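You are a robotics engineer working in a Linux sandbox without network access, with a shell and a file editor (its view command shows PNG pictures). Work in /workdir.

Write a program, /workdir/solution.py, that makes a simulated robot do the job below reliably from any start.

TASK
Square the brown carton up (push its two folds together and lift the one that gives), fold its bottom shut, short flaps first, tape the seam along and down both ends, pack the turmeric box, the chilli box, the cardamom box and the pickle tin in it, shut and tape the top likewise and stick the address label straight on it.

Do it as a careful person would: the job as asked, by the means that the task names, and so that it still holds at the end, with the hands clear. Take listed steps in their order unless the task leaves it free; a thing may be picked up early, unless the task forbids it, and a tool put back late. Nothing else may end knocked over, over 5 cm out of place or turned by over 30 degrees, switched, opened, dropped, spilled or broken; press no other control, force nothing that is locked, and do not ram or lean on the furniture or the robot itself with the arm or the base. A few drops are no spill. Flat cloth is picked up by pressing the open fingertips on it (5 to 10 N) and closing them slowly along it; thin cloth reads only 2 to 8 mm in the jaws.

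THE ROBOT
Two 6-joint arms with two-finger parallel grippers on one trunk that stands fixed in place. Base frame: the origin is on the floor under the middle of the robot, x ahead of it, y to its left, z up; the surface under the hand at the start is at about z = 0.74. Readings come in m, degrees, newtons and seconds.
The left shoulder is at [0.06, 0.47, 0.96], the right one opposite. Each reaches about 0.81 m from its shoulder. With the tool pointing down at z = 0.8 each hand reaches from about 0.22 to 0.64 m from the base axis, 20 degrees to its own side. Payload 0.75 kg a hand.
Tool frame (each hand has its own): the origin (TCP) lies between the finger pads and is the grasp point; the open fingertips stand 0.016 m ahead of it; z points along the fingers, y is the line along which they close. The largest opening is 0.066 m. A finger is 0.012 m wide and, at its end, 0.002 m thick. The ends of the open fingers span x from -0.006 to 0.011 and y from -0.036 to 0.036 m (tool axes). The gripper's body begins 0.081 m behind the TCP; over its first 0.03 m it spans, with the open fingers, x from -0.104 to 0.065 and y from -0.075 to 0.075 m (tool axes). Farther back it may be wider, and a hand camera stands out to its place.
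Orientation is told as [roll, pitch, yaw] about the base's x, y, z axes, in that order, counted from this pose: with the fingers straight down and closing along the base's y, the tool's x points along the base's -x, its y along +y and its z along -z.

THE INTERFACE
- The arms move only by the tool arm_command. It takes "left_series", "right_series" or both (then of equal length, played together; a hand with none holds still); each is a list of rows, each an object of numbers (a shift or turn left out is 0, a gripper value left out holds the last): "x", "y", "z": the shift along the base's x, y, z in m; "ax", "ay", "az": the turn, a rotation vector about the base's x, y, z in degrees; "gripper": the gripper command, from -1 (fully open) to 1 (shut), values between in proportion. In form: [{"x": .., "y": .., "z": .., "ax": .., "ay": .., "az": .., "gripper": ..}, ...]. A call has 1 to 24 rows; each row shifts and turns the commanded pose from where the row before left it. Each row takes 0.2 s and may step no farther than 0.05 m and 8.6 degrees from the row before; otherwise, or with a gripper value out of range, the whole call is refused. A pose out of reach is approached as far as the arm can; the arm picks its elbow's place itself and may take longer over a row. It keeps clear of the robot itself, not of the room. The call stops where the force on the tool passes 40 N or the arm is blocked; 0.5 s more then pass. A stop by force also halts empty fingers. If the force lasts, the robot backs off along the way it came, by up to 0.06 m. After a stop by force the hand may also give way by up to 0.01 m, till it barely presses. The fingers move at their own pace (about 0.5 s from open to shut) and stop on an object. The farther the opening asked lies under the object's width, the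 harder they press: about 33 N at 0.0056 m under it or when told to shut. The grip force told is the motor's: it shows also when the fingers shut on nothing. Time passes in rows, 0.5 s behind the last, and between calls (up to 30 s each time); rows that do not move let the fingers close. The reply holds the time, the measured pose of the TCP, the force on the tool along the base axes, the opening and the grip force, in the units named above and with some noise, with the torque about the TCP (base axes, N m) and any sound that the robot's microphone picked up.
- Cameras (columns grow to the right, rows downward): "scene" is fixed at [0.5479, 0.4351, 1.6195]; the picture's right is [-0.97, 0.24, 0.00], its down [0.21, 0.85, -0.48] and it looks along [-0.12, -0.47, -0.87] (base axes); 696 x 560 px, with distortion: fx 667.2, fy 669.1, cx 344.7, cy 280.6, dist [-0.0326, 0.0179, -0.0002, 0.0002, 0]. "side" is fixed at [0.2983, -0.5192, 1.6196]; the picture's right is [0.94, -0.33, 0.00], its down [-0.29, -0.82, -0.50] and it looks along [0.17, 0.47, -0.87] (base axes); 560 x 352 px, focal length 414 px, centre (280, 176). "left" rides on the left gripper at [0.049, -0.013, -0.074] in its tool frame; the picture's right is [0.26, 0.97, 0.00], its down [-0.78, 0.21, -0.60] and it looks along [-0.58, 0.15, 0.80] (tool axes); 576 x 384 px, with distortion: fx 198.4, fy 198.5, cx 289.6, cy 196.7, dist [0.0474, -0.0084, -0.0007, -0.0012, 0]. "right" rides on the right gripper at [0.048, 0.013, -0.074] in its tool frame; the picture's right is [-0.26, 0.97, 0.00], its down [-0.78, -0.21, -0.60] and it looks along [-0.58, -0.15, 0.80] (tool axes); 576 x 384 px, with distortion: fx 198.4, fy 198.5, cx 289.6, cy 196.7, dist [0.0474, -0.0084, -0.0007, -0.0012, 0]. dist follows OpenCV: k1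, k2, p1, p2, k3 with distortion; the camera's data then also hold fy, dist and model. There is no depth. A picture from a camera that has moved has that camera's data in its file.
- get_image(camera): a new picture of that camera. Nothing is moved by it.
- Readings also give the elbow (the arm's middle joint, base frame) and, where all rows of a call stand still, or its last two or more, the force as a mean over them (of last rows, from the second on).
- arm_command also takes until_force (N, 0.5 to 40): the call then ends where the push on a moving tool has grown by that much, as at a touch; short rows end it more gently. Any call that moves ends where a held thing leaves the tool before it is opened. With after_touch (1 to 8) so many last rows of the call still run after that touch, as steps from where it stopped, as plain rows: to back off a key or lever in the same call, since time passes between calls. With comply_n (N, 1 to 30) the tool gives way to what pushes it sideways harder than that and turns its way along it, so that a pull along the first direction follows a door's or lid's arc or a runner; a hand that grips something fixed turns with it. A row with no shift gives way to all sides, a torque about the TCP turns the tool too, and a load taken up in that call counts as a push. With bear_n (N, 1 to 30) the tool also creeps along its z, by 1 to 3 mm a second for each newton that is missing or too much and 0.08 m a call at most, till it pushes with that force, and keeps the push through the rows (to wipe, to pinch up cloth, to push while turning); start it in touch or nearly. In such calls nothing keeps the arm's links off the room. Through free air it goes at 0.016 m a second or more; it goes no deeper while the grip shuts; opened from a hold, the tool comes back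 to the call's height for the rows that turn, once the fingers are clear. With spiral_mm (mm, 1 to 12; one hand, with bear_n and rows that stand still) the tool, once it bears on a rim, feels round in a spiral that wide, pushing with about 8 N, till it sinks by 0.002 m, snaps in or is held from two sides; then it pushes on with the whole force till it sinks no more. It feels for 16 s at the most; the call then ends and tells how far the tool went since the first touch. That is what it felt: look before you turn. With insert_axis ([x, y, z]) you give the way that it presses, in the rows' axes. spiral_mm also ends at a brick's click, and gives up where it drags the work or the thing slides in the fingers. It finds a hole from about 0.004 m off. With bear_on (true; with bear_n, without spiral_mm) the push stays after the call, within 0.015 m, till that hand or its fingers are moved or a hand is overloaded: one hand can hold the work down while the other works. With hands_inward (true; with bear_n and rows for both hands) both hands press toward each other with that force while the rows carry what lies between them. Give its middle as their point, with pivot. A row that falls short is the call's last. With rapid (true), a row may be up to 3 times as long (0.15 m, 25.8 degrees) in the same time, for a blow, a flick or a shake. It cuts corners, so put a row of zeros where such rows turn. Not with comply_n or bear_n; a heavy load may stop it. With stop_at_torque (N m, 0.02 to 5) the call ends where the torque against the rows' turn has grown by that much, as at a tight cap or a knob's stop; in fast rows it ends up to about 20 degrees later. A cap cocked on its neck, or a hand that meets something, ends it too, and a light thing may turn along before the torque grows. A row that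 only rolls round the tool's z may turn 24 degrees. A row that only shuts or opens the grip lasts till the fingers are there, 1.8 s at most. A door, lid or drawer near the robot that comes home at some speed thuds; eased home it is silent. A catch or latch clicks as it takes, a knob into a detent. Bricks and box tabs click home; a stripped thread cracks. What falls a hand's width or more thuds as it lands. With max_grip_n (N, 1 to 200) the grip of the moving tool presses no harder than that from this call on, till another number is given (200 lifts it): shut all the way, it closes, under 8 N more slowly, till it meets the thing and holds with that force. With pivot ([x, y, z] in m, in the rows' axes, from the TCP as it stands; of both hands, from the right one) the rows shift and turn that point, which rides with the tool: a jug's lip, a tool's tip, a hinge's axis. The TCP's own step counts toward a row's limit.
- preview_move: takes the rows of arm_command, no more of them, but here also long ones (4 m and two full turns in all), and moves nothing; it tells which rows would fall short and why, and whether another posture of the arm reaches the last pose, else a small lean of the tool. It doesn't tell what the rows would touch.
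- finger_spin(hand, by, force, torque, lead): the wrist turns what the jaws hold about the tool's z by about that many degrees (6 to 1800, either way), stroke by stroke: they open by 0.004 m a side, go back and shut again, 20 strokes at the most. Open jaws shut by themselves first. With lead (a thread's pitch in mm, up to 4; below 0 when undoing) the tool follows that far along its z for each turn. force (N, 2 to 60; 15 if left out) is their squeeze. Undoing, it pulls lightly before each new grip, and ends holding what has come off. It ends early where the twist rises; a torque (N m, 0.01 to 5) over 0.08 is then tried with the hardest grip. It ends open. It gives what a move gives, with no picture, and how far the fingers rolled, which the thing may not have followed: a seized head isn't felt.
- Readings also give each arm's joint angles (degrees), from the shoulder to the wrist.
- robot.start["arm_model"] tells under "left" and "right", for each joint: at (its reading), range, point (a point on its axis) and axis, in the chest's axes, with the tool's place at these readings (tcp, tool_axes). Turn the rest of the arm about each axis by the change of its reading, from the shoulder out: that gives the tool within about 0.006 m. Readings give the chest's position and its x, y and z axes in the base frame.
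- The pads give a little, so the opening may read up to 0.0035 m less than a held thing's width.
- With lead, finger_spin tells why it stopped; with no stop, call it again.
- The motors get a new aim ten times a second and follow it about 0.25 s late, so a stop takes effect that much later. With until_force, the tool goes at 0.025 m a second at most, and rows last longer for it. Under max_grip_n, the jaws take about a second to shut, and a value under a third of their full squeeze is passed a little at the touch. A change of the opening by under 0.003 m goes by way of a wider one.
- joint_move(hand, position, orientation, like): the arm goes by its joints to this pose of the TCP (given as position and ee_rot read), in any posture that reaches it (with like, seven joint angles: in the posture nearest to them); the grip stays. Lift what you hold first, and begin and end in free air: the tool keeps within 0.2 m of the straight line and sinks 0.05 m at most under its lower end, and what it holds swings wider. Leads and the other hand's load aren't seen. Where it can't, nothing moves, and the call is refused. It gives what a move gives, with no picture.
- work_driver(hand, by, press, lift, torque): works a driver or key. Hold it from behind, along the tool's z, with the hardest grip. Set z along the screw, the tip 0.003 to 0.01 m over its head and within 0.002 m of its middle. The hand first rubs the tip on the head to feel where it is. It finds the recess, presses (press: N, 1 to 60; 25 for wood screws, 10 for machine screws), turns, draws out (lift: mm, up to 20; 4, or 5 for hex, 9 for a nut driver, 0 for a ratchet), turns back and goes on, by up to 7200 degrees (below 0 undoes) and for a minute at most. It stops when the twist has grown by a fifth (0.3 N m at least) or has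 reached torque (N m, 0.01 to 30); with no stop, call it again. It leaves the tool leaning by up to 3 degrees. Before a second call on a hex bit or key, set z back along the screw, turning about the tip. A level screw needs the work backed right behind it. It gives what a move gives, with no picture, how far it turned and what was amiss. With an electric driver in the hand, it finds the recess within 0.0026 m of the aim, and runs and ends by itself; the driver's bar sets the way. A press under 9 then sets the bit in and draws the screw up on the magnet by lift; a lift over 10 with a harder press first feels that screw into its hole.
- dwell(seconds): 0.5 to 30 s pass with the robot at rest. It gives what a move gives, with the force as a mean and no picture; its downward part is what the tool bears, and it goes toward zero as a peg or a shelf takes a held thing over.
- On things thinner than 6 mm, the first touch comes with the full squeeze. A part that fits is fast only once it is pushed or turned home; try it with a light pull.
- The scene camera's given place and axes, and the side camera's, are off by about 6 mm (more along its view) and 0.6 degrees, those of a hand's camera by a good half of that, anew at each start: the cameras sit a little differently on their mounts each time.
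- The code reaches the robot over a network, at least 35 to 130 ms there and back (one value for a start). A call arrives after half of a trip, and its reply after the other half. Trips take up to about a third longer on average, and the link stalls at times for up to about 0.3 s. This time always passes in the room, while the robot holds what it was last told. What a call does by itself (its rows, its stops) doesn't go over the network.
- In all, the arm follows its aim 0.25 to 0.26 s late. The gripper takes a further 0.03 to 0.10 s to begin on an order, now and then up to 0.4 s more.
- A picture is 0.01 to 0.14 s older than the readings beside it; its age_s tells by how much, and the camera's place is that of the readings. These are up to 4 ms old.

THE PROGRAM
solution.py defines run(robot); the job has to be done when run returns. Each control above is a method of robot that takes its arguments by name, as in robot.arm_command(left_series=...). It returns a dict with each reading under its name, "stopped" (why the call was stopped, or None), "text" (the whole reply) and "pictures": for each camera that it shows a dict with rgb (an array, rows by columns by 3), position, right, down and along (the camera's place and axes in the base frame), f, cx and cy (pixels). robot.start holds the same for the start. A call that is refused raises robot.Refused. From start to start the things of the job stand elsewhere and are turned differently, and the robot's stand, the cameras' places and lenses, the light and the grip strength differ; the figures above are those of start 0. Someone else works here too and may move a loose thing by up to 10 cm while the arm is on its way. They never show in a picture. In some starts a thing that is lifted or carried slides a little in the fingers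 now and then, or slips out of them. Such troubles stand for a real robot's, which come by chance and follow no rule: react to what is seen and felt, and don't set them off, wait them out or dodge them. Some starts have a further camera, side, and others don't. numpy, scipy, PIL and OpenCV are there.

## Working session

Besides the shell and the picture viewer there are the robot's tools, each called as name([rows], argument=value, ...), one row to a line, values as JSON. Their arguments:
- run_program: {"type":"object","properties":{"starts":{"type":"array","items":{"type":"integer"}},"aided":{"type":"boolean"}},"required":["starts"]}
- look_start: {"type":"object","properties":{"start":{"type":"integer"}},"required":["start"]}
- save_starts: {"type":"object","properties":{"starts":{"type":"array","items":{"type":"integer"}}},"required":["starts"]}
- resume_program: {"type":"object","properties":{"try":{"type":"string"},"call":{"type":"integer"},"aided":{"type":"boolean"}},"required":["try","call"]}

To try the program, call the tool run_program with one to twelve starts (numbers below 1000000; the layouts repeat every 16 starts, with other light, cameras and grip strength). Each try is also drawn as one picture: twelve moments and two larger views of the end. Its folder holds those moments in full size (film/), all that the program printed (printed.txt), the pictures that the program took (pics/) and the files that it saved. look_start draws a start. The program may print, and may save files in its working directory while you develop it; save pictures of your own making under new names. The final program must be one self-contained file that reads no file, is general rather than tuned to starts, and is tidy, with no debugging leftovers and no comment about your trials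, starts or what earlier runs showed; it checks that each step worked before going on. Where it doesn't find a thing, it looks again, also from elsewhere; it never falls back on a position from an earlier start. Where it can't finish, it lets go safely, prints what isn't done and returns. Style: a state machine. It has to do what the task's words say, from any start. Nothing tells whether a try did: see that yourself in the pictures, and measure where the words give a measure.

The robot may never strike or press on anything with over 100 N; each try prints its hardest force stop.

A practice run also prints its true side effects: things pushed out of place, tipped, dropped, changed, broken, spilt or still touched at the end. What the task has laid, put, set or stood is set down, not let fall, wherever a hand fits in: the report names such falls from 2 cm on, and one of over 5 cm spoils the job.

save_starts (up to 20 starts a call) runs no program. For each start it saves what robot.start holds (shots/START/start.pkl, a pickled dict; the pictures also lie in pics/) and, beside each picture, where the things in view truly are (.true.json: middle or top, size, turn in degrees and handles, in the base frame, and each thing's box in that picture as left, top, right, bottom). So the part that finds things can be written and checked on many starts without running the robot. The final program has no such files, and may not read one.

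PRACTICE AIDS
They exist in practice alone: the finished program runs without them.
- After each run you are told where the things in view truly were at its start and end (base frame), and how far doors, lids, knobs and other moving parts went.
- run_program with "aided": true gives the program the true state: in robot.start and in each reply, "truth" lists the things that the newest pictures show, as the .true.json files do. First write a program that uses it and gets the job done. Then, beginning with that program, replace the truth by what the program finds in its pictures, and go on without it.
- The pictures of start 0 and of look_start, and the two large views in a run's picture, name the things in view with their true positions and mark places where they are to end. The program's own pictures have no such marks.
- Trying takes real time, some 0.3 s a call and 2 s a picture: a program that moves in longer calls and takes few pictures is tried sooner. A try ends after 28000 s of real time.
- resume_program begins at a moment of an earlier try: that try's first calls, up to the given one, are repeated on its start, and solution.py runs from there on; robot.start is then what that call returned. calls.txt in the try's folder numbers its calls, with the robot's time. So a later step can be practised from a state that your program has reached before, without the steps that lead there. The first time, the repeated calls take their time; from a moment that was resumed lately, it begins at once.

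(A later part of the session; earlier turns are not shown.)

```bash
cd /workdir && cat src/40_sight.py src/50_bench.py
```

```text
# ---------------------------------------------------------------- sight

def ramp(value, low, high):
    return np.clip((value - low) / (high - low), 0, 1)


# How well a colour fits each kind, from 0 to 1. It is given by its logarithmic brightness, its
# red over green and its green over blue, each less that of the table.
KINDS = {
    "card": lambda v, r, y: (ramp(r * 0.65 + y * 0.75, 0.09, 0.19) * ramp(r, 0.02, 0.07) * ramp(r, 0.6, 0.5)
                             * ramp(y, 0.9, 0.7) * ramp(v, -1.9, -1.6)),
    "tape": lambda v, r, y: ramp(r * 0.5 + y * 0.85, 0.36, 0.5) * ramp(r, 0.85, 0.7) * ramp(r, 0.1, 0.2),
    "red": lambda v, r, y: ramp(r - 0.6 * np.maximum(y, 0), 0.2, 0.55) * ramp(v, -2.6, -2.3),
    "yellow": lambda v, r, y: ramp(y - 1.8 * np.maximum(r, 0), 0.1, 0.45) * ramp(r, -0.15, -0.05) * ramp(v, -2.2, -1.9),
    "green": lambda v, r, y: ramp(-r, 0.12, 0.35) * ramp(y, -0.2, -0.05) * ramp(v, -2.4, -2.1),
    "tin": lambda v, r, y: ramp(-y - r * 0.5, 0.03, 0.13) * ramp(-r, 1.2, 1.0),
    "paper": lambda v, r, y: ramp(v, -0.65, -0.3) * ramp(r * 0.65 + y * 0.75, 0.14, 0.02),
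    "dark": lambda v, r, y: ramp(-v, 0.45, 0.75) * ramp(r * 0.65 + y * 0.75, 0.06, -0.02) * ramp(r, -0.5, -0.35)
    * ramp(y, -0.65, -0.5),
    "table": lambda v, r, y: ramp(np.hypot(r, y), 0.12, 0.07) * ramp(v, -0.6, -0.4),
}

Marks = namedtuple("Marks", "solid local pixels normals sigma tried")


class Camera:
    """How a camera truly sits, as a shift and turn in its own axes, and the table's colour in it."""
    SPREAD = vec(0.006, 0.006, 0.01, 0.6, 0.6, 0.6)

    def __init__(self, name, arm=None):
        self.name, self.arm = name, arm
        self.seat, self.white = np.zeros(6), None
        self.spread = self.SPREAD * (0.6 if arm else 1)

    def balance(self, views, points):
        """Take the commonest light, pale colour at the points as the table's."""
        seen = [(view, view.project(points)) for view in views if view.camera is self]
        colours = np.log(np.vstack([cv2.blur(view.colours(pixels), (2, 2))[view.holds(pixels)]
                                    for view, pixels in seen]) + 6)
        tints = colours - colours.mean(axis=1, keepdims=True)
        tinted, blue = np.ptp(tints, axis=1), colours[:, 2]
        chosen = tinted < np.median(tinted[blue >= np.percentile(blue, 75)]) + 0.12
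        chosen &= blue > np.percentile(blue, 90) - 0.3
        unclipped = colours.max(axis=1) < np.log(256)
        if unclipped[chosen].mean() > 0.1:
            chosen &= unclipped
        self.white = np.median(tints[chosen], axis=0) + np.median(colours[chosen].mean(axis=1))


class View:
    """One picture."""

    def __init__(self, camera, picture):
        self.camera = camera
        self.rgb = np.asarray(picture["rgb"], np.float32)
        self.given = vec(*picture["position"]), np.column_stack([picture[k] for k in ("right", "down", "along")])
        self.focal = vec(picture["f"], picture.get("fy", picture["f"]))
        self.centre = vec(picture["cx"], picture["cy"])
        self.lens = vec(*picture.get("dist", np.zeros(5)))
        if camera.arm:
            self.angles = camera.arm.reading
            self.hand_as_read = camera.arm.chain(self.angles)[2:]
        self.locate()

    def locate(self):
        """Work out the true place and axes from the present calibration."""
        place, axes = self.given
        if self.camera.arm:
            self.hand = self.camera.arm.chain(self.angles + self.camera.arm.offset)[2:]
            twist = self.hand[1] @ self.hand_as_read[1].T
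            place, axes = self.hand[0] + twist @ (place - self.hand_as_read[0]), twist @ axes
        self.place, self.axes = place + axes @ self.camera.seat[:3], axes @ turn(self.camera.seat[3:])

    def project(self, points):
        seen = (points - self.place) @ self.axes
        x, y = np.moveaxis(seen[..., :2] / np.maximum(seen[..., 2:], 1e-3), -1, 0)
        k1, k2, p1, p2, k3 = self.lens
        r2 = np.minimum(x * x + y * y, 4)
        gain, xy = 1 + r2 * (k1 + r2 * (k2 + r2 * k3)), np.clip(x * y, -2, 2)
        return self.centre + self.focal * np.stack([x * gain + 2 * p1 * xy + p2 * (r2 + 2 * np.minimum(x * x, 4)),
                                                    y * gain + 2 * p2 * xy + p1 * (r2 + 2 * np.minimum(y * y, 4))], -1)

    def holds(self, pixels, margin=3):
        return np.all((pixels > margin) & (pixels < vec(*self.rgb.shape[1::-1]) - 1 - margin), axis=-1)

    def colours(self, pixels):
        """The colours at a table of pixel places."""
        return cv2.remap(self.rgb, np.clip(pixels, -9, 9999).astype(np.float32), None, cv2.INTER_LINEAR,
                         borderMode=cv2.BORDER_REPLICATE)

    def likeness(self, kind, colours):
        red, green, blue = np.moveaxis(np.log(colours + 6) - self.camera.white, -1, 0)
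        return KINDS[kind]((red + green + blue) / 3, red - green, green - blue)

    def deeper_brown(self, points, outwards):
        """For rows of four points on a face of card: by how much the inner two are the browner; NaN where hidden."""
        pixels = self.project(points)
        colours = self.colours(pixels)
        brown = np.log((colours[..., 0] + 6) / (colours[..., 2] + 6))
        plain = self.holds(pixels) & (self.likeness("card", colours) + self.likeness("tape", colours) > 0.6)
        facing = unit(self.place - points[0, 0]) @ outwards > 0.2
        return np.where(plain.all(axis=1) & facing, brown[:, 1:3].min(axis=1) - brown[:, ::3].mean(axis=1), np.nan)

    def outline(self, solids):
        """Points on the outline of the coloured solids: solid, place in it, place, tangent and way out."""
        found = []
        for index, (kind, solid) in enumerate(solids):
            spacing = max(0.003, 4 * norm(solid.middle - self.place) / self.focal[0], solid.half.max() / 15)
            local, tangents = solid.outline(self.place, spacing)
            points = solid.at(local)
            out = np.cross(tangents, points - self.place)
            out *= (np.sign(np.sum(out * (points - solid.middle), axis=1)) / np.linalg.norm(out, axis=1))[:, None]
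            free = self.holds(self.project(points))
            for other_kind, other in solids:
                if other is not solid and other_kind == kind:
                    free &= ~other.hit(self.place, points + out * 0.001)
            found.append((np.full(free.sum(), index), local[free], points[free], tangents[free], out[free]))
        return [np.concatenate(column) for column in zip(*found)]

    def find_edges(self, solids, reach):
        """Look across the solids' outline, as far as `reach`, for where their colour ends."""
        solid, local, points, tangents, out = self.outline(solids)
        if not len(solid):
            return Marks(solid, local, local[:, :2], local[:, :2], local[:, 0], 0)
        pixels = self.project(points)
        normals = (self.project(points + tangents * 1e-4) - pixels)[:, ::-1] * vec(1, -1)
        normals /= np.linalg.norm(normals, axis=1, keepdims=True) + 1e-12
        scale = np.sum((self.project(points + out * 1e-4) - pixels) * normals, axis=1) / 1e-4
        normals, scale = normals * np.sign(scale)[:, None], np.abs(scale)
        stride = normals * np.maximum(0.5, reach * scale / 12)[:, None]
        colours = self.colours(pixels[:, None] + np.arange(-18, 19)[:, None] * stride[:, None])
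        like, dark = np.zeros(colours.shape[:2]), self.likeness("dark", colours)
        kinds = np.array([kind for kind, _ in solids])[solid]
        for kind in set(kinds):
            like[kinds == kind] = self.likeness(kind, colours[kinds == kind])
        steps = np.arange(-12, 13)
        fall = np.stack([like[:, k + 13:k + 18].mean(axis=1) - like[:, k + 19:k + 24].mean(axis=1) for k in steps], 1)
        shiny = np.log(colours[kinds == "tin"] + 20)  # shows any colour, so any sharp step counts
        fall[kinds == "tin"] = np.tanh(np.linalg.norm(shiny[:, 4:-8] - shiny[:, 8:-4], axis=2) / 0.4)
        best = np.argmax(fall - np.abs(steps) / 60, axis=1)
        rows, window = np.arange(len(best))[:, None], best[:, None] + np.arange(13)
        near = colours[rows, window]
        contrast = near[:, :4].mean(axis=1) - near[:, -4:].mean(axis=1)
        slope = np.maximum(np.einsum("nkc,nc->nk", near[:, 1:-3] - near[:, 3:-1], contrast), 0) ** 2 + 1e-6
        pixels = pixels + stride * (steps[best] + slope @ np.arange(-4, 5) / slope.sum(axis=1))[:, None]
        within, without = dark[:, 12:18].mean(axis=1), dark[:, 19:25].mean(axis=1)
        clear = np.select([kinds == "paper", kinds == "tin"], [within < 0.8, without < 0.5], within + without < 0.5)
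        good = (fall[rows[:, 0], best] > 0.4) & self.holds(pixels)
        good &= (kinds == "paper") | (dark[rows, window[:, 8:]].mean(axis=1) < 0.4)
        return Marks(solid[good], local[good], pixels[good], normals[good], np.hypot(0.5, scale[good] * 0.0008),
                     int(np.sum(clear | good)))

    def misfit(self, solids, marks):
        """How far the solids' outline lies from the marks, in standard errors."""
        middles, spans = (np.array(column)[marks.solid] for column in zip(*[(s.middle, s.axes * s.half) for _, s in solids]))
        pixels = self.project(middles + np.einsum("nij,nj->ni", spans, marks.local))
        return np.sum((pixels - marks.pixels) * marks.normals, axis=1) / marks.sigma


class Fit(namedtuple("Fit", "values doubt support count")):
    """Values with their standard errors; the share of the outline in plain view, and the points, that lie on edges."""

    @property
    def merit(self):
        return self.count * self.support

    @property
    def sure(self):
        return self.support > 0.5 and self.count >= 20 and self.doubt[:2].max() < 0.003


def fit(build, start, spread, views, reaches, guess=None):
    """Adjust the values that `build` makes coloured solids from, till their outlines lie on edges in the views."""
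    start, spread = np.asarray(start, float), np.asarray(spread, float)
    moved = np.zeros(len(start)) if guess is None else (guess - start) / spread
    for reach in reaches:
        solids = build(start + moved * spread)
        marks = [view.find_edges(solids, reach) for view in views]

        def misfit(change):
            changed = build(start + (moved + change) * spread)
            return np.concatenate([view.misfit(changed, m) for view, m in zip(views, marks)])
        errors, change = misfit(0), np.zeros(len(start))
        slopes = np.column_stack([(misfit(d) - errors) / 0.01 for d in np.eye(len(start)) * 0.01])
        for tolerance in np.geomspace(reach / 0.0015, max(1.5, reach / 0.008), 6):
            weights = 0.15 / (1 + ((errors + slopes @ change) / tolerance) ** 2) ** 2
            normal = (slopes.T * weights) @ slopes + np.eye(len(start))
            change = -np.linalg.solve(normal, (slopes.T * weights) @ errors + moved)
        moved += change
    count = int(np.sum(np.abs(errors + slopes @ change) < 2.5))
    return Fit(start + moved * spread, np.sqrt(np.diag(np.linalg.inv(normal))) * spread,
               count / (sum(m.tried for m in marks) + 5), count)



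class Eyes:
    """The cameras, and finding things with them."""
    CELL = 0.004  # of the maps that are searched

    def __init__(self, body):
        self.body = body
        arms = {arm.name: arm for arm in body.arms}
        self.cameras = {name: Camera(name, arms.get(name))
                        for name in sorted({"scene", *arms, *body.robot.start["pictures"]})}

    def look(self, *arms, fixed=True):
        """New views from the hands of these arms and from the fixed cameras."""
        return [View(camera, self.body.robot.get_image(camera=name)["pictures"][name])
                for name, camera in self.cameras.items() if (camera.arm in arms if camera.arm else fixed)]

    def balance(self, views, points):
        for camera in self.cameras.values():
            camera.balance(views, points)

    def grid(self, area, height):
        x, y = np.meshgrid(*[np.arange(low, high, self.CELL) for low, high in area])
        return np.dstack([x, y, np.full(x.shape, height)])

    @staticmethod
    def overlay(views, points, kind):
        """What the views agree on at a grid of points: a colour, and edges as numbers of twice their slope's angle."""
        colour, edges, plain, held = 0, 0, 0.3, 0.5
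        for view in views:
            pixels = view.project(points)
            colours, inside = view.colours(pixels), view.holds(pixels)
            weight = inside * (1 if kind in ("tin", "paper") else 1 - view.likeness("dark", colours))
            down, across = np.gradient(np.log(colours + 20), axis=(0, 1))
            edge = np.sum((across + 1j * down) ** 2, axis=2)
            colour, plain = colour + weight * view.likeness(kind, colours), plain + weight
            edges, held = edges + inside * edge / (np.abs(edge) + 0.01), held + inside
        return colour / plain - 0.3 * ramp(plain, 0.3, 1), edges / held

    def find_table(self, things, views):
        """The table's near and left edge: the plainest straight lines beyond the things on it."""
        height, near, left = things[0].table, min(thing.x for thing in things), max(thing.y for thing in things)
        points = self.grid(((0.16, near - 0.01), (-0.7, left)), height)
        lines = self.overlay(views, points, "card")[1].real.mean(axis=0)
        near = points[0, lines.argmax(), 0] if lines.max() > 0.2 else near - 0.03
        points = self.grid(((near, near + 0.2), (left + 0.02, left + 0.3)), height)
        lines = -self.overlay(views, points, "card")[1].real.mean(axis=1)
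        return Table(height, near, points[lines.argmax(), 0, 1] if lines.max() > 0.12 else left + 0.03)

    def guesses(self, thing, views, others=()):
        """Where the views, laid over each other at the thing's height, show its colour and outline; best first."""
        kind, patch = thing.patch()
        points = self.grid(thing.AREA, patch.middle[2] + (0 if kind == "card" else patch.half[2]))
        colour, edges = self.overlay(views, points, kind)
        free = np.all([box.distance(points) > 0.01 for box in others] + [points[..., 0] > 0], axis=0)
        reach = self.CELL * (norm(patch.half[:2]) // self.CELL + 3)
        near, found = self.grid([(-reach, reach + 1e-6)] * 2, 0), []
        for yaw in thing.YAWS:
            turned = replace(thing, x=0, y=0, yaw=yaw)
            patch = turned.patch()[1]
            face = ramp(-patch._replace(middle=NONE, half=patch.half + UP).distance(near), -self.CELL, self.CELL)
            down, across = np.gradient(face)
            rim = (across + 1j * down) ** 2
            score = free * (cv2.filter2D(colour, -1, face / face.sum()) / 2 + (
                cv2.filter2D(edges.real, -1, rim.real) + cv2.filter2D(edges.imag, -1, rim.imag)) / np.abs(rim).sum())
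            x, y, _ = points[np.unravel_index(score.argmax(), score.shape)] - patch.middle
            found.append((score.max(), replace(turned, x=x, y=y)))
        return [guess for _, guess in sorted(found, key=lambda item: -item[0])]

    @staticmethod
    def refine(thing, views, reaches=(0.016, 0.008, 0.004)):
        found = fit(lambda values: thing.with_values(values).solids(), thing.values, thing.SPREAD, views, reaches)
        return thing.with_values(found.values), found

    def search(self, thing, views, others=()):
        """The thing where it fits the views best, and that fit."""
        near, found = self.refine(thing, views)
        if found.sure and found.support > 0.75:
            return near, found
        fits = [self.refine(guess, views, (0.03, 0.016, 0.008, 0.004))
                for guess in [thing] + self.guesses(thing, views, others)[:7]]
        far, best = max(fits, key=lambda pair: pair[1].merit)
        if best.merit < 1.1 * found.merit:
            return near, found
        return replace(far, yaw=thing.yaw + wrap(far.yaw - thing.yaw, 180)), best

    def calibrate(self, things, views, reaches):
        """Fit the joints' offsets, the cameras' seats, the table's height and the things to all views at once."""
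        arms, cameras = self.body.arms, list(self.cameras.values())

        def placed(values):
            parts = iter(np.split(values, np.cumsum([6] * (2 + len(cameras)) + [3] * len(things))))
            for arm in arms:
                arm.offset = next(parts)
            for camera in cameras:
                camera.seat = next(parts)
            for view in views:
                view.locate()
            return [replace(thing.with_values(part), table=values[-1]) for thing, part in zip(things, parts)]
        known = ([(np.zeros(6), arm.OFFSET_SPREAD, arm.offset) for arm in arms]
                 + [(np.zeros(6), camera.spread, camera.seat) for camera in cameras]
                 + [(thing.values, thing.SPREAD, thing.values) for thing in things] + [([TABLE], [0.004], [things[0].table])])
        start, spread, guess = map(np.concatenate, zip(*known))
        found = fit(lambda values: [solid for thing in placed(values) for solid in thing.solids()],
                    start, spread, views, reaches, guess)
        return placed(found.values), found


# ---------------------------------------------------------------- the bench

class Bench:
    """The robot, what it knows of the things before it, and how it keeps that up to date."""
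    # Pairs of postures, left and right, that look at the table with the joints turned far apart.
    TOUR = np.array([((70, -13, 142, -86, 29, -69), (34, -1, 122, 37, 33, 46)),
                     ((75, 13, 116, -65, 50, -76), (-41, -31, 162, 71, 49, 138)),
                     ((76, 22, 102, -65, 45, -83), (-64, 10, 143, 57, 89, 89)),
                     ((7, 19, 106, 63, 62, -137), (-49, 17, 126, 60, 91, 84)),
                     ((39, 47, 46, 2, 91, -32), (66, -1, 126, -51, 56, -7)),
                     ((61, 11, 99, -2, 32, 13), (65, -4, 123, -48, 44, -105)),
                     ((-4, 21, 115, 77, 71, 100), (30, 31, 65, -8, 91, -79)),
                     ((-6, 22, 96, 66, 86, 80), (-20, 24, 93, 45, 92, -85))], float)

    def __init__(self, robot):
        self.body = Body(robot, self.obstacles)
        self.left, self.right = self.arms = self.body.arms
        self.eyes = Eyes(self.body)
        self.table = Table(TABLE, 0.2, 0.6)
        self.things = {}

    @property
    def carton(self):
        return self.things["carton"]

    @property
    def goods(self):
        """Those that lie on the table."""
        return [thing for name, thing in self.things.items() if name in GOODS]

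    def obstacles(self, *but):
        """Boxes round the robot's platform, the table and the things on it."""
        boxes = [Box(vec(0, 0, 0.6), np.eye(3), vec(0.17, 0.7, 0.23))]
        if "table" not in but:
            boxes.append(Box(vec(0.8, 0, self.table.height - 0.1), np.eye(3), vec(0.6, 1.2, 0.1)))
        return boxes + [box for name, thing in self.things.items() if name not in but for box in thing.boxes()]

    def tour(self):
        """Views from all round; the hands have to be empty and high."""
        rest = Body.REST, Body.REST
        self.body.swing_both(*rest)
        views = self.eyes.look(*self.arms)
        for postures in self.TOUR:
            self.body.swing_both(*postures)
            views += self.eyes.look(*self.arms, fixed=False)
        self.body.swing_both(*rest)
        return views + self.eyes.look()

    def survey(self):
        """Find all things and, by the flat carton and them, the true places of the hands and cameras."""
        eyes, views = self.eyes, self.tour()
        eyes.balance(views, eyes.grid(((0.34, 0.6), (-0.7, 0.35)), TABLE))
        things, _ = eyes.calibrate(eyes.guesses(Flat(0, 0, 0, TABLE), views)[:1], views, (0.06, 0.04, 0.02, 0.01, 0.005))
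        nowhere = 0, 0, 0, things[0].table
        wanted = {"feeder": Feeder(*nowhere), "gun": Gun(*nowhere), **{name: Good(*nowhere, name) for name in GOODS}}
        missing = []
        for name, thing in wanted.items():
            thing, found = eyes.search(thing, views, [box for other in things for box in other.boxes()])
            things.append(thing)
            missing += [] if found.sure else [name]
        things, _ = eyes.calibrate(things, views, (0.006, 0.004, 0.003))
        for arm in self.arms:
            self.body.start_afresh(arm)
        missing += [] if eyes.refine(things[0], views, (0.003,))[1].support > 0.8 else ["carton"]
        if missing:
            raise Trouble("the %s was not found" % missing[-1])
        self.things = dict(zip(["carton", *wanted], things))
        self.table = eyes.find_table(things, views)

    def update(self, name, views):
        """Find a thing anew in the views; gives how far it has moved, or None if they do not show it."""
        thing = self.things[name]
        seen, found = self.eyes.search(thing, views, self.obstacles(name, "table", "carton") if name in GOODS else ())
        return thing.become(seen) if found.sure else None

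    def see(self, name, *arms):
        """Look for a thing from these hands and the fixed cameras; gives how far it has moved."""
        views = self.eyes.look(*(arms or self.arms))
        moved = self.update(name, views)
        if moved is None:
            raise Trouble("the %s is not in sight" % name)
        return moved

    def look_round(self):
        """Find all things anew with the hands at rest, and from all round those that do not show from there."""
        views = self.eyes.look(*self.arms)
        lost = [name for name in self.things if self.update(name, views) is None]
        views = self.tour() if lost else views
        for name in lost:
            seen, found = max((self.eyes.search(form, views) for form in self.things[name].forms()),
                              key=lambda pair: pair[1].merit)
            if not found.sure:
                raise Trouble("the %s was not found" % name)
            self.things[name] = seen

    def reach(self, name, plans, **options):
        """Take hands to the start of the best path that their plans offer for a thing, following it if it has moved."""
        for _ in range(3):
            paths = {arm: self.body.approach(arm, plan(), name, **options) for arm, plan in plans.items()}
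            moved = self.see(name, *(() if name == "carton" else plans))
            if moved < 0.0015:
                return paths
            if moved < 0.015:
                return {arm: self.body.approach(arm, plan(), name, **options) for arm, plan in plans.items()}
        raise Trouble("the %s does not stay in place" % name)

    def reach_one(self, name, arm, plan, **options):
        return self.reach(name, {arm: plan}, **options)[arm]

    def reach_both(self, plan):
        """As `reach`, for both hands at the carton; gives pairs of goals."""
        return list(zip(*self.reach("carton", {arm: partial(plan, arm) for arm in self.arms}).values()))

    def move_both(self, pairs, **options):
        self.body.move(*map(list, zip(*pairs)), **options)
```

```bash
cd /workdir && sed -n 1,330p src/60_job.py
```

```text
# ---------------------------------------------------------------- the goods

class GoodsWork(Bench):
    """Picking the goods up and putting them down."""
    HOLDS = [Hold(tilt, aside, roll) for tilt in (0, 20, 38) for aside in (0, -12, 12, -22, 22) for roll in (0, 180)]

    @staticmethod
    def way_down(good, hold):
        """From where the hand's camera sees a good, over it, to the grip."""
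        grip = good.grasp(hold)
        return [good.grasp(hold, 0.035, WIDE).shifted(-grip.axes[:, 2] * 0.035), good.grasp(hold, 0.035), grip]

    def room_at(self, arm, good, hold):
        return arm.room_along(self.way_down(good, hold)[::2], self.obstacles(good.name, "table"))

    def lift_good(self, arm, turned, hold):
        """Pick up a good, turned as given, where it is seen to lie; False if it no longer lies about there."""
        body, good = self.body, self.things[turned.name]
        good.become(turned)
        body.approach(arm, [self.way_down(good, hold)], good.name)
        if self.see(good.name, arm) > 0.012:
            return False
        _, above, grip = self.way_down(good, hold)
        body.move_one(arm, above, step=0.015)
        body.correct(arm)
        body.move_one(arm, grip, step=0.008)
        body.move_one(arm, Goal(opening=0))
        if abs(arm.width - good.size[1]) > 0.007:
            raise Trouble("the %s is not in the jaws" % good.name)
        hand = arm.hand
        arm.hold(self.things.pop(good.name), 1.2, np.c_[(good.balls()[:, :3] - hand.place) @ hand.axes, np.full(3, 0.022)])
        self.grip = hold
        body.move_one(arm, good.grasp(hold, 0.065), step=0.02)
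        return True

    def put_down(self, arm, spot):
        body = self.body
        body.approach(arm, [[spot.grasp(self.grip, 0.05), spot.grasp(self.grip)]], spot.name)
        body.move_one(arm, spot.grasp(self.grip, -0.002), step=0.012)
        arm.hold(None)
        self.things[spot.name] = spot
        body.move_one(arm, Goal(opening=WIDE))
        body.move_one(arm, spot.grasp(self.grip, 0.065), step=0.02)

    def free_spots(self, good):
        """Places on the table for a good, each with the room round it."""
        boxes, table = self.obstacles(good.name, "table"), self.table
        for x in np.arange(table.near + 0.05, 0.57, 0.02):
            for y in np.arange(table.left - 0.045, -0.06, -0.02):
                for yaw in [good.yaw] + [bearing(vec(x, y, 0) - arm.shoulder) for arm in self.arms]:
                    spot = replace(good, x=x, y=y, yaw=yaw)
                    room = clearance(spot.balls(), boxes)
                    if room > 0.016:
                        yield room, spot

    def grips(self, arm, good):
        """The ways to take a good, each with its room; best first."""
        found = [(min(self.room_at(arm, turned, hold), 0.015) - (hold.tilt + 3 * abs(hold.aside)) / 1e4, turned, hold)
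                 for turned in good.turns() for hold in self.HOLDS if not (good.round and hold.aside)]
        return sorted((grip for grip in found if grip[0] > -0.014), key=lambda grip: -grip[0])[:10]

    def relocate(self, good, spots):
        """Take a good to the first of the spots that a hand can take it to; False if there is none."""
        for arm, other in (self.arms, self.arms[::-1]):
            for _, turned, hold in self.grips(arm, good):
                ends = (end for spot in spots for end in sorted(spot.turns(), key=lambda s: abs(wrap(s.yaw - turned.yaw)))[:2])
                end = next((end for end in ends if self.room_at(arm, end, hold) > 0.008), None)
                if end:
                    self.body.rest(other)
                    if self.lift_good(arm, turned, hold):
                        self.put_down(arm, end)
                    return True
        return False

    def packing_grip(self, good, hold):
        """The good, turned as the right hand best takes it for packing; None where it cannot."""
        room, turned = max(((min(self.room_at(self.right, turned, hold), 0.02) - abs(wrap(turned.yaw - 65)) / 1e5, turned)
                            for turned in good.turns()), key=lambda grip: grip[0])
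        return turned if room > 0.006 else None

    def hand_over(self, goods, hold):
        """Put one of the goods where the right hand can take it."""
        handy = vec(self.carton.x - 0.03, 0.03, self.table.height)
        for good in goods:
            spots = sorted(self.free_spots(good), key=lambda pair: norm(pair[1].foot - handy) - min(pair[0], 0.05))
            if self.relocate(good, [spot for _, spot in spots[:150] if self.room_at(self.right, spot, hold) > 0.014]):
                return True
        return False

    def put_inside(self, along, side):
        """Set the good in the right hand on the carton's floor, beside its near or far wall."""
        body, arm, c, good = self.body, self.right, self.carton, self.right.held

        def inside(short, out, lift):
            axes = turn(-c.along * 24 * side) @ leaning(c.along, self.grip.tilt)
            return Goal(c.at(along - short, out * side, good.grip_height + 0.008 - c.DEPTH + lift) + axes @ FINGERTIP, axes)
        self.reach_one("carton", arm, lambda: [[inside(0.015, 0.029, 0.2), inside(0.015, 0.029, 0)]])
        body.move(right=inside(0.015, 0.029, 0.13), step=0.025)
        body.correct(arm)
        body.move(right=[inside(0.015, 0.029, 0.055), inside(0.015, 0.038, 0.04), inside(0.015, 0.038, 0.01),
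                         inside(0, 0.038, 0.006), inside(0, 0.038, 0)], step=0.01)
        if arm.width < 0.02:
            raise Trouble("the %s has slipped out" % good.name)
        if arm.now.place[2] > arm.goal.place[2] + 0.02:
            raise Trouble("the %s does not go down" % good.name)
        arm.hold(None)
        body.move(right=Goal(opening=min(good.size[1] + 0.012, WIDE)))
        body.move(right=[inside(0.008, 0.034, 0.04), inside(0.012, 0.034, 0.2)], step=0.02)


# ---------------------------------------------------------------- the carton

class CartonWork(Bench):
    """Moving, squaring, folding and turning the carton."""

    @property
    def work_place(self):
        """Where the carton is shut and taped: well on the table and in reach of both hands."""
        return Carton(np.clip(self.table.near + 0.115, 0.41, 0.46), -0.19, 27, self.table.height)

    @staticmethod
    def at_fold(flat, arm, along, up, tilt):
        return Goal(flat.at(along, 0, up), leaning(arm.sign * flat.along, tilt), 0.05)

    def squaring_way(self, flat, arm, beyond=0.0):
        """Where a hand goes while it opens the flat carton."""
        steps = (((0.256, 0.04, 18), (0.256, 0.002, 18), (0.234 - beyond, 0.002, 18), (0.244, 0.017, 54))
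                 if arm is self.left else
                 ((-0.186, 0.04, 22), (-0.186, 0.004, 22), (-0.128, 0.055, 17), (0.002, 0.153, 85)))
        return [self.at_fold(flat, arm, *step) for step in steps]

    def goods_keep_out(self, site):
        """Balls round the left hand, and boxes round the carton, while it is opened at a site and stood up."""
        hand = [self.left.balls(q, 0.05) for goal in self.squaring_way(site, self.left)[1::2]
                for q in self.left.postures(goal)[:1]]
        swept = [site.with_values(values).boxes()[0] for values in np.linspace(self.carton.values, site.values, 4)[1:]]
        standing = Box(self.work_place.foot, np.eye(3), vec(0.11, 0.19, 0.3))
        return np.vstack(hand), ([] if site is self.carton else swept) + [standing]

    @staticmethod
    def in_the_way(good, keep_out, margin):
        balls, boxes = keep_out
        return min(clearance(balls, good.boxes()), clearance(good.balls(), boxes)) < margin

    def suits(self, site, margin):
        """Whether the carton can be opened at a site once the goods are out of the way."""
        fixed = self.obstacles("carton", "table", *GOODS)
        rim = np.array([(*site.at(along, ahead, 0.02), 0) for along in np.linspace(-0.17, 0.24, 15) for ahead in (0, 0.1365)])
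        return (min(site.at(along, 0, 0)[0] for along in (-0.17, 0.24)) > self.table.near + 0.04 + margin
                and abs(site.yaw) < 22 and clearance(rim, fixed) > 0.008 + margin
                and all(arm.room_along(self.squaring_way(site, arm, 1.5 * margin), fixed) > margin / 2
                        for arm in self.arms))

    def squaring_site(self):
        """The site for opening the carton that takes the least dragging and clearing, and the goods in its way."""
        flat, best = self.carton, None
        moves = [vec(x / 50, y / 50, yaw) for x in range(-8, 4) for y in range(-7, 9) for yaw in (0, -8, 8)
                 if abs(yaw) <= 3 * np.hypot(x, y)]
        for effort, move in sorted(((norm(m * vec(1, 1, 0.004)) + 0.03 * m.any(), m) for m in moves), key=lambda p: p[0]):
            site, margin = (flat.with_values(flat.values + move), 0.01) if effort else (flat, 0)
            if (best is None or effort < best[0]) and self.suits(site, margin):
                keep_out = self.goods_keep_out(site)
                goods = [good for good in self.goods if self.in_the_way(good, keep_out, 0.005 + margin)]
                if best is None or effort + 0.05 * len(goods) < best[0]:
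                    best = effort + 0.05 * len(goods), site, goods
        if not best:
            raise Trouble("there is no room to open the carton")
        return best[1:]

    def drag_flat(self, site):
        """Press the open fingertips on the middle of the flat carton and slide it to a site."""
        flat = self.carton

        def plan():
            middle = flat.at(0.03, 0, 0.014)
            shift = site.at(0.03, 0, 0.014) - middle
            for tilt in (0, 15, 28):
                on = Goal(middle, leaning(heading(bearing(middle - self.right.shoulder)), tilt), WIDE)
                sliding = carried(on.pushing(unit(shift) * 3 - UP * 7), middle, (shift, UP * (site.yaw - flat.yaw)))
                off = sliding[-1].pushing(NONE)
                yield [on.shifted(UP * 0.05), on, on.pushing(-UP * 7)] + sliding + [off, off.shifted(UP * 0.06)]
        self.body.move(right=self.reach_one("carton", self.right, plan)[1:], step=0.008)
        self.see("carton")

    def open_flat(self):
        """Push the folds together till the carton buckles, and lift the right one."""
        body, flat = self.body, self.carton
        left, right = (partial(self.at_fold, flat, arm) for arm in self.arms)

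        def span():
            return norm(self.left.now.place - self.right.now.place)
        self.reach_both(lambda arm: [self.squaring_way(flat, arm)])
        body.move([left(0.256, 0.002, 18), left(0.244, 0.002, 18)], right(-0.186, 0.004, 22), step=0.008)
        body.move(right=right(-0.148, 0.006, 22), step=0.004)
        shut = span()
        body.move(left(0.236, 0.017, 52), right(-0.128, 0.055, 17), step=0.003)
        for more in (0.006, 0.014, 0.022):
            body.move(left(0.238 - more / 2, 0.018, 54 + more * 200), right(-0.128 + more, 0.075, 25), step=0.004)
            if shut - span() > 0.007:
                break
        else:
            body.move([left(0.244, 0.004, 18), left(0.256, 0.004, 18)],
                      [right(-0.16, 0.006, 22), right(-0.186, 0.006, 22)], step=0.006)
            raise Trouble("the carton did not open")
        arc = [right(push - radius * cos(angle), 0.003 + radius * sin(angle), 0.75 * angle) for angle, radius, push in
               ((45, 0.161, 0.016), (60, 0.158, 0.008), (75, 0.154, 0.004), (90, 0.15, 0.002))]
        body.move(left(0.244, 0.02, 54), arc, step=0.01)

    def stand_up(self):
        """Bend the opened carton past square, so that it stays open, and stand it on its top flaps."""
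        body, flat = self.body, self.carton
        left, right = (partial(self.at_fold, flat, arm) for arm in self.arms)
        lifts = (10, 20, 30, 45)
        body.move([left(0.244 * cos(a), 0.033 + 0.244 * sin(a), min(53 + 1.2 * a, 85)) for a in lifts],
                  [right(0.002, 0.153, min(70 + a / 2, 85)) for a in lifts], step=0.012)
        middle = (self.left.goal.place + self.right.goal.place) / 2
        line = unit(self.left.goal.place - middle)

        def apart(centre, direction, distance=0.083):
            return Goal(centre + direction * distance), Goal(centre - direction * distance)
        body.move(*apart(middle, line))
        high = self.work_place.foot + vec(0.01, 0.01, 0.23)
        body.move(*[carried(arm.goal, middle, (high - middle, -UP * flat.yaw), (NONE, LEFT * 90)) for arm in self.arms])
        self.move_both([apart(high, heading(a)) for a in np.linspace(np.degrees(np.arccos(line[2])), 118, 6)], step=0.01)
        body.move(*apart(high - UP * 0.083, heading(118)), step=0.015)
        self.things["carton"] = replace(self.work_place, yaw=-10, corner=94)
        body.move(*apart(high - UP * 0.083, heading(118), 0.15), step=0.004)
        body.move(self.left.back(0.03), self.right.back(0.03))
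        self.see("carton")

    def shift_carton(self, place):
        """Take the carton by its ends, which squares it, and put it at the given place."""
        c = self.carton

        def plan(arm):
            middle, inwards = c.at(0, 0, -0.03), arm.sign * c.along
            for tilt in (65, 50, 80, 40):
                on = Goal(middle - inwards * (c.LENGTH / 2 - 0.003), leaning(arm.sign * heading(c.yaw + c.corner), tilt), 0.06)
                held = on.pushing(inwards * (5 if c.upright else 0))
                way = carried(held, middle, (UP * 0.01, NONE), (place.foot - c.foot, UP * (place.yaw - c.yaw)),
                              (-UP * 0.011, NONE))
                yield [on.shifted(-inwards * 0.033), held] + way + [Goal(way[-1].place - arm.sign * place.along * 0.033)]
        pairs = self.reach_both(plan)
        self.move_both(pairs[1:2], step=0.006)
        self.move_both(pairs[2:-1], step=0.015)
        c.x, c.y, c.yaw, c.corner = place.x, place.y, place.yaw, 90
        self.move_both(pairs[-1:], step=0.008)
        self.see("carton")

    def fold_short_flaps(self):
        """Fold both in; the left hand stays on its flap, and the right one creases its own so that it stays down."""
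        body, c = self.body, self.carton

        def arc(arm, angle):
            return Goal(c.at(-arm.sign * (0.123 - 0.06 * sin(angle)), 0, 0.006 * sin(angle) + 0.06 * cos(angle)),
                        leaning(arm.sign * c.along, 63 - 13 * arm.sign), 0.06)
        self.move_both(self.reach_both(lambda arm: [[arc(arm, a) for a in (-20, 0, 20, 45, 65, 82)]])[1:], step=0.01)
        c.flaps[:2] = 94, max(c.flaps[1], 52)
        on = Goal(c.at(0.08, 0.04, 0.01))
        body.move(left=[Goal(c.at(0.1, 0, 0.05)), Goal(c.at(0.1, 0.04, 0.05), None, 0.035), Goal(c.at(0.082, 0.04, 0.025)),
                        on, on.pushing(-UP * 7)], step=0.012)
        body.move(right=[arc(self.right, 112), Goal(c.at(-0.07, 0, 0.04)), Goal(c.at(-0.11, 0, 0.09))], step=0.015)
        creasing = self.reach_one("carton", self.right, lambda: [[
            Goal(c.at(-0.12, 0.015, 0.06), leaning(c.across, 15), WIDE),
            Goal(c.at(-0.118, 0.015, 0)), Goal(c.at(-0.12, 0.015, -0.03))]])
        body.move(right=creasing[1:], step=0.01)
        body.move(right=Goal(opening=0))
        creased = self.right.width < 0.012
        c.flaps[1] = 91
        body.move(right=Goal(opening=WIDE))
        body.move(right=[Goal(c.at(-0.118, 0.015, 0.03)), Goal(c.at(-0.15, 0, 0.09))])
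        if not creased:
            raise Trouble("the right short flap is not creased")

    def crease_long_flap(self, arm):
        """The right hand takes the near flap by its right end, the left the far flap by its left end, and folds it."""
        body, c, flap = self.body, self.carton, 2 if arm is self.right else 3

        def grip(side, angle, out=0.06, opening=None):
            spoke = UP * cos(angle) + arm.sign * c.across * sin(angle)
            return Goal(c.at(-arm.sign * 0.088, -arm.sign * c.WIDTH / 2, c.STEP) + spoke * out,
                        tool_axes(arm.sign * c.along, side * spoke), opening)
        folding = self.reach_one("carton", arm, lambda: [
            [grip(side, c.flaps[flap], 0.12, 0.04)] + [grip(side, a) for a in np.linspace(c.flaps[flap], 72, 13)]
            for side in (-1, 1)])[1:]
        body.move_one(arm, folding[0], step=0.015)
        body.move_one(arm, Goal(opening=0))
        if not 0.001 < arm.width < 0.006:
            raise Trouble("the long flap is not in the jaws")
        body.move_one(arm, folding[1:])
        c.flaps[flap] = 70
        return [goal for goal in folding[::-1] if abs(goal.axes[2, 0]) < cos(35)]

    def fold_long_flaps(self):
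        """Fold both in, till the left hand holds them down, a finger on each."""
        body, c = self.body, self.carton
        self.crease_long_flap(self.right)
        body.move(left=[self.left.by(UP * 0.025), Goal(c.at(0.16, 0.04, 0.06))], step=0.02)
        body.move(left=self.crease_long_flap(self.left))
        body.move(left=Goal(opening=0.025))
        body.move(left=self.left.back(0.06))
        c.flaps[[0, 3]] = 88, 36
        arc = [Goal(c.at(0.08, 0.055 - 0.056 * sin(a), 0.006 + 0.056 * cos(a)), leaning(-c.along, 42), WIDE)
               for a in (25, 40, 55, 72)]
        body.approach(self.left, [[arc[0].shifted(UP * 0.05)] + arc])
        body.move(left=arc, step=0.008)
        body.move(right=Goal(opening=0.012))
        body.move(right=self.right.by(-c.along * 0.045), step=0.012)
        body.move(left=Goal(c.at(0.08, 0, -0.012)), step=0.008)
        c.flaps[:] = 89, 91, 85, 85
        self.see("carton")
        if c.flaps[2:].min() < 70:
            raise Trouble("the long flaps are not down")

    def turn_over(self):
        """Take the carton by its ends, roll it over in the air and stand it on its bottom for packing."""
        c = self.carton
        new = Carton(max(self.work_place.x, 0.44), -0.22, 0, c.table, upright=True)

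        def plan(arm):
            def goal(middle, along, tilt, roll, gap=0.0):
                inwards = arm.sign * along
                return Goal(middle - inwards * (c.LENGTH / 2 + 0.002 + gap),
                            leaning(inwards, tilt) @ about_z(90 + arm.sign * (90 - roll)), 0.06, NONE if gap else inwards * 4)
            first, last = c.at(0, 0, -0.068), new.at(0, 0, 0.068 - c.DEPTH)
            high, tilt = (c.foot + new.foot) / 2 + UP * 0.21, 66 - arm.sign * 11
            yield ([goal(first, c.along, tilt, 0, 0.03), goal(first, c.along, tilt, 0),
                    goal(first + UP * 0.03, c.along, tilt + 5, 0)]
                   + [goal(high, new.along, 90, roll) for roll in (0, 90, 180)]
                   + [goal(last + UP * 0.05, new.along, 50, 180), goal(last, new.along, 45, 180),
```

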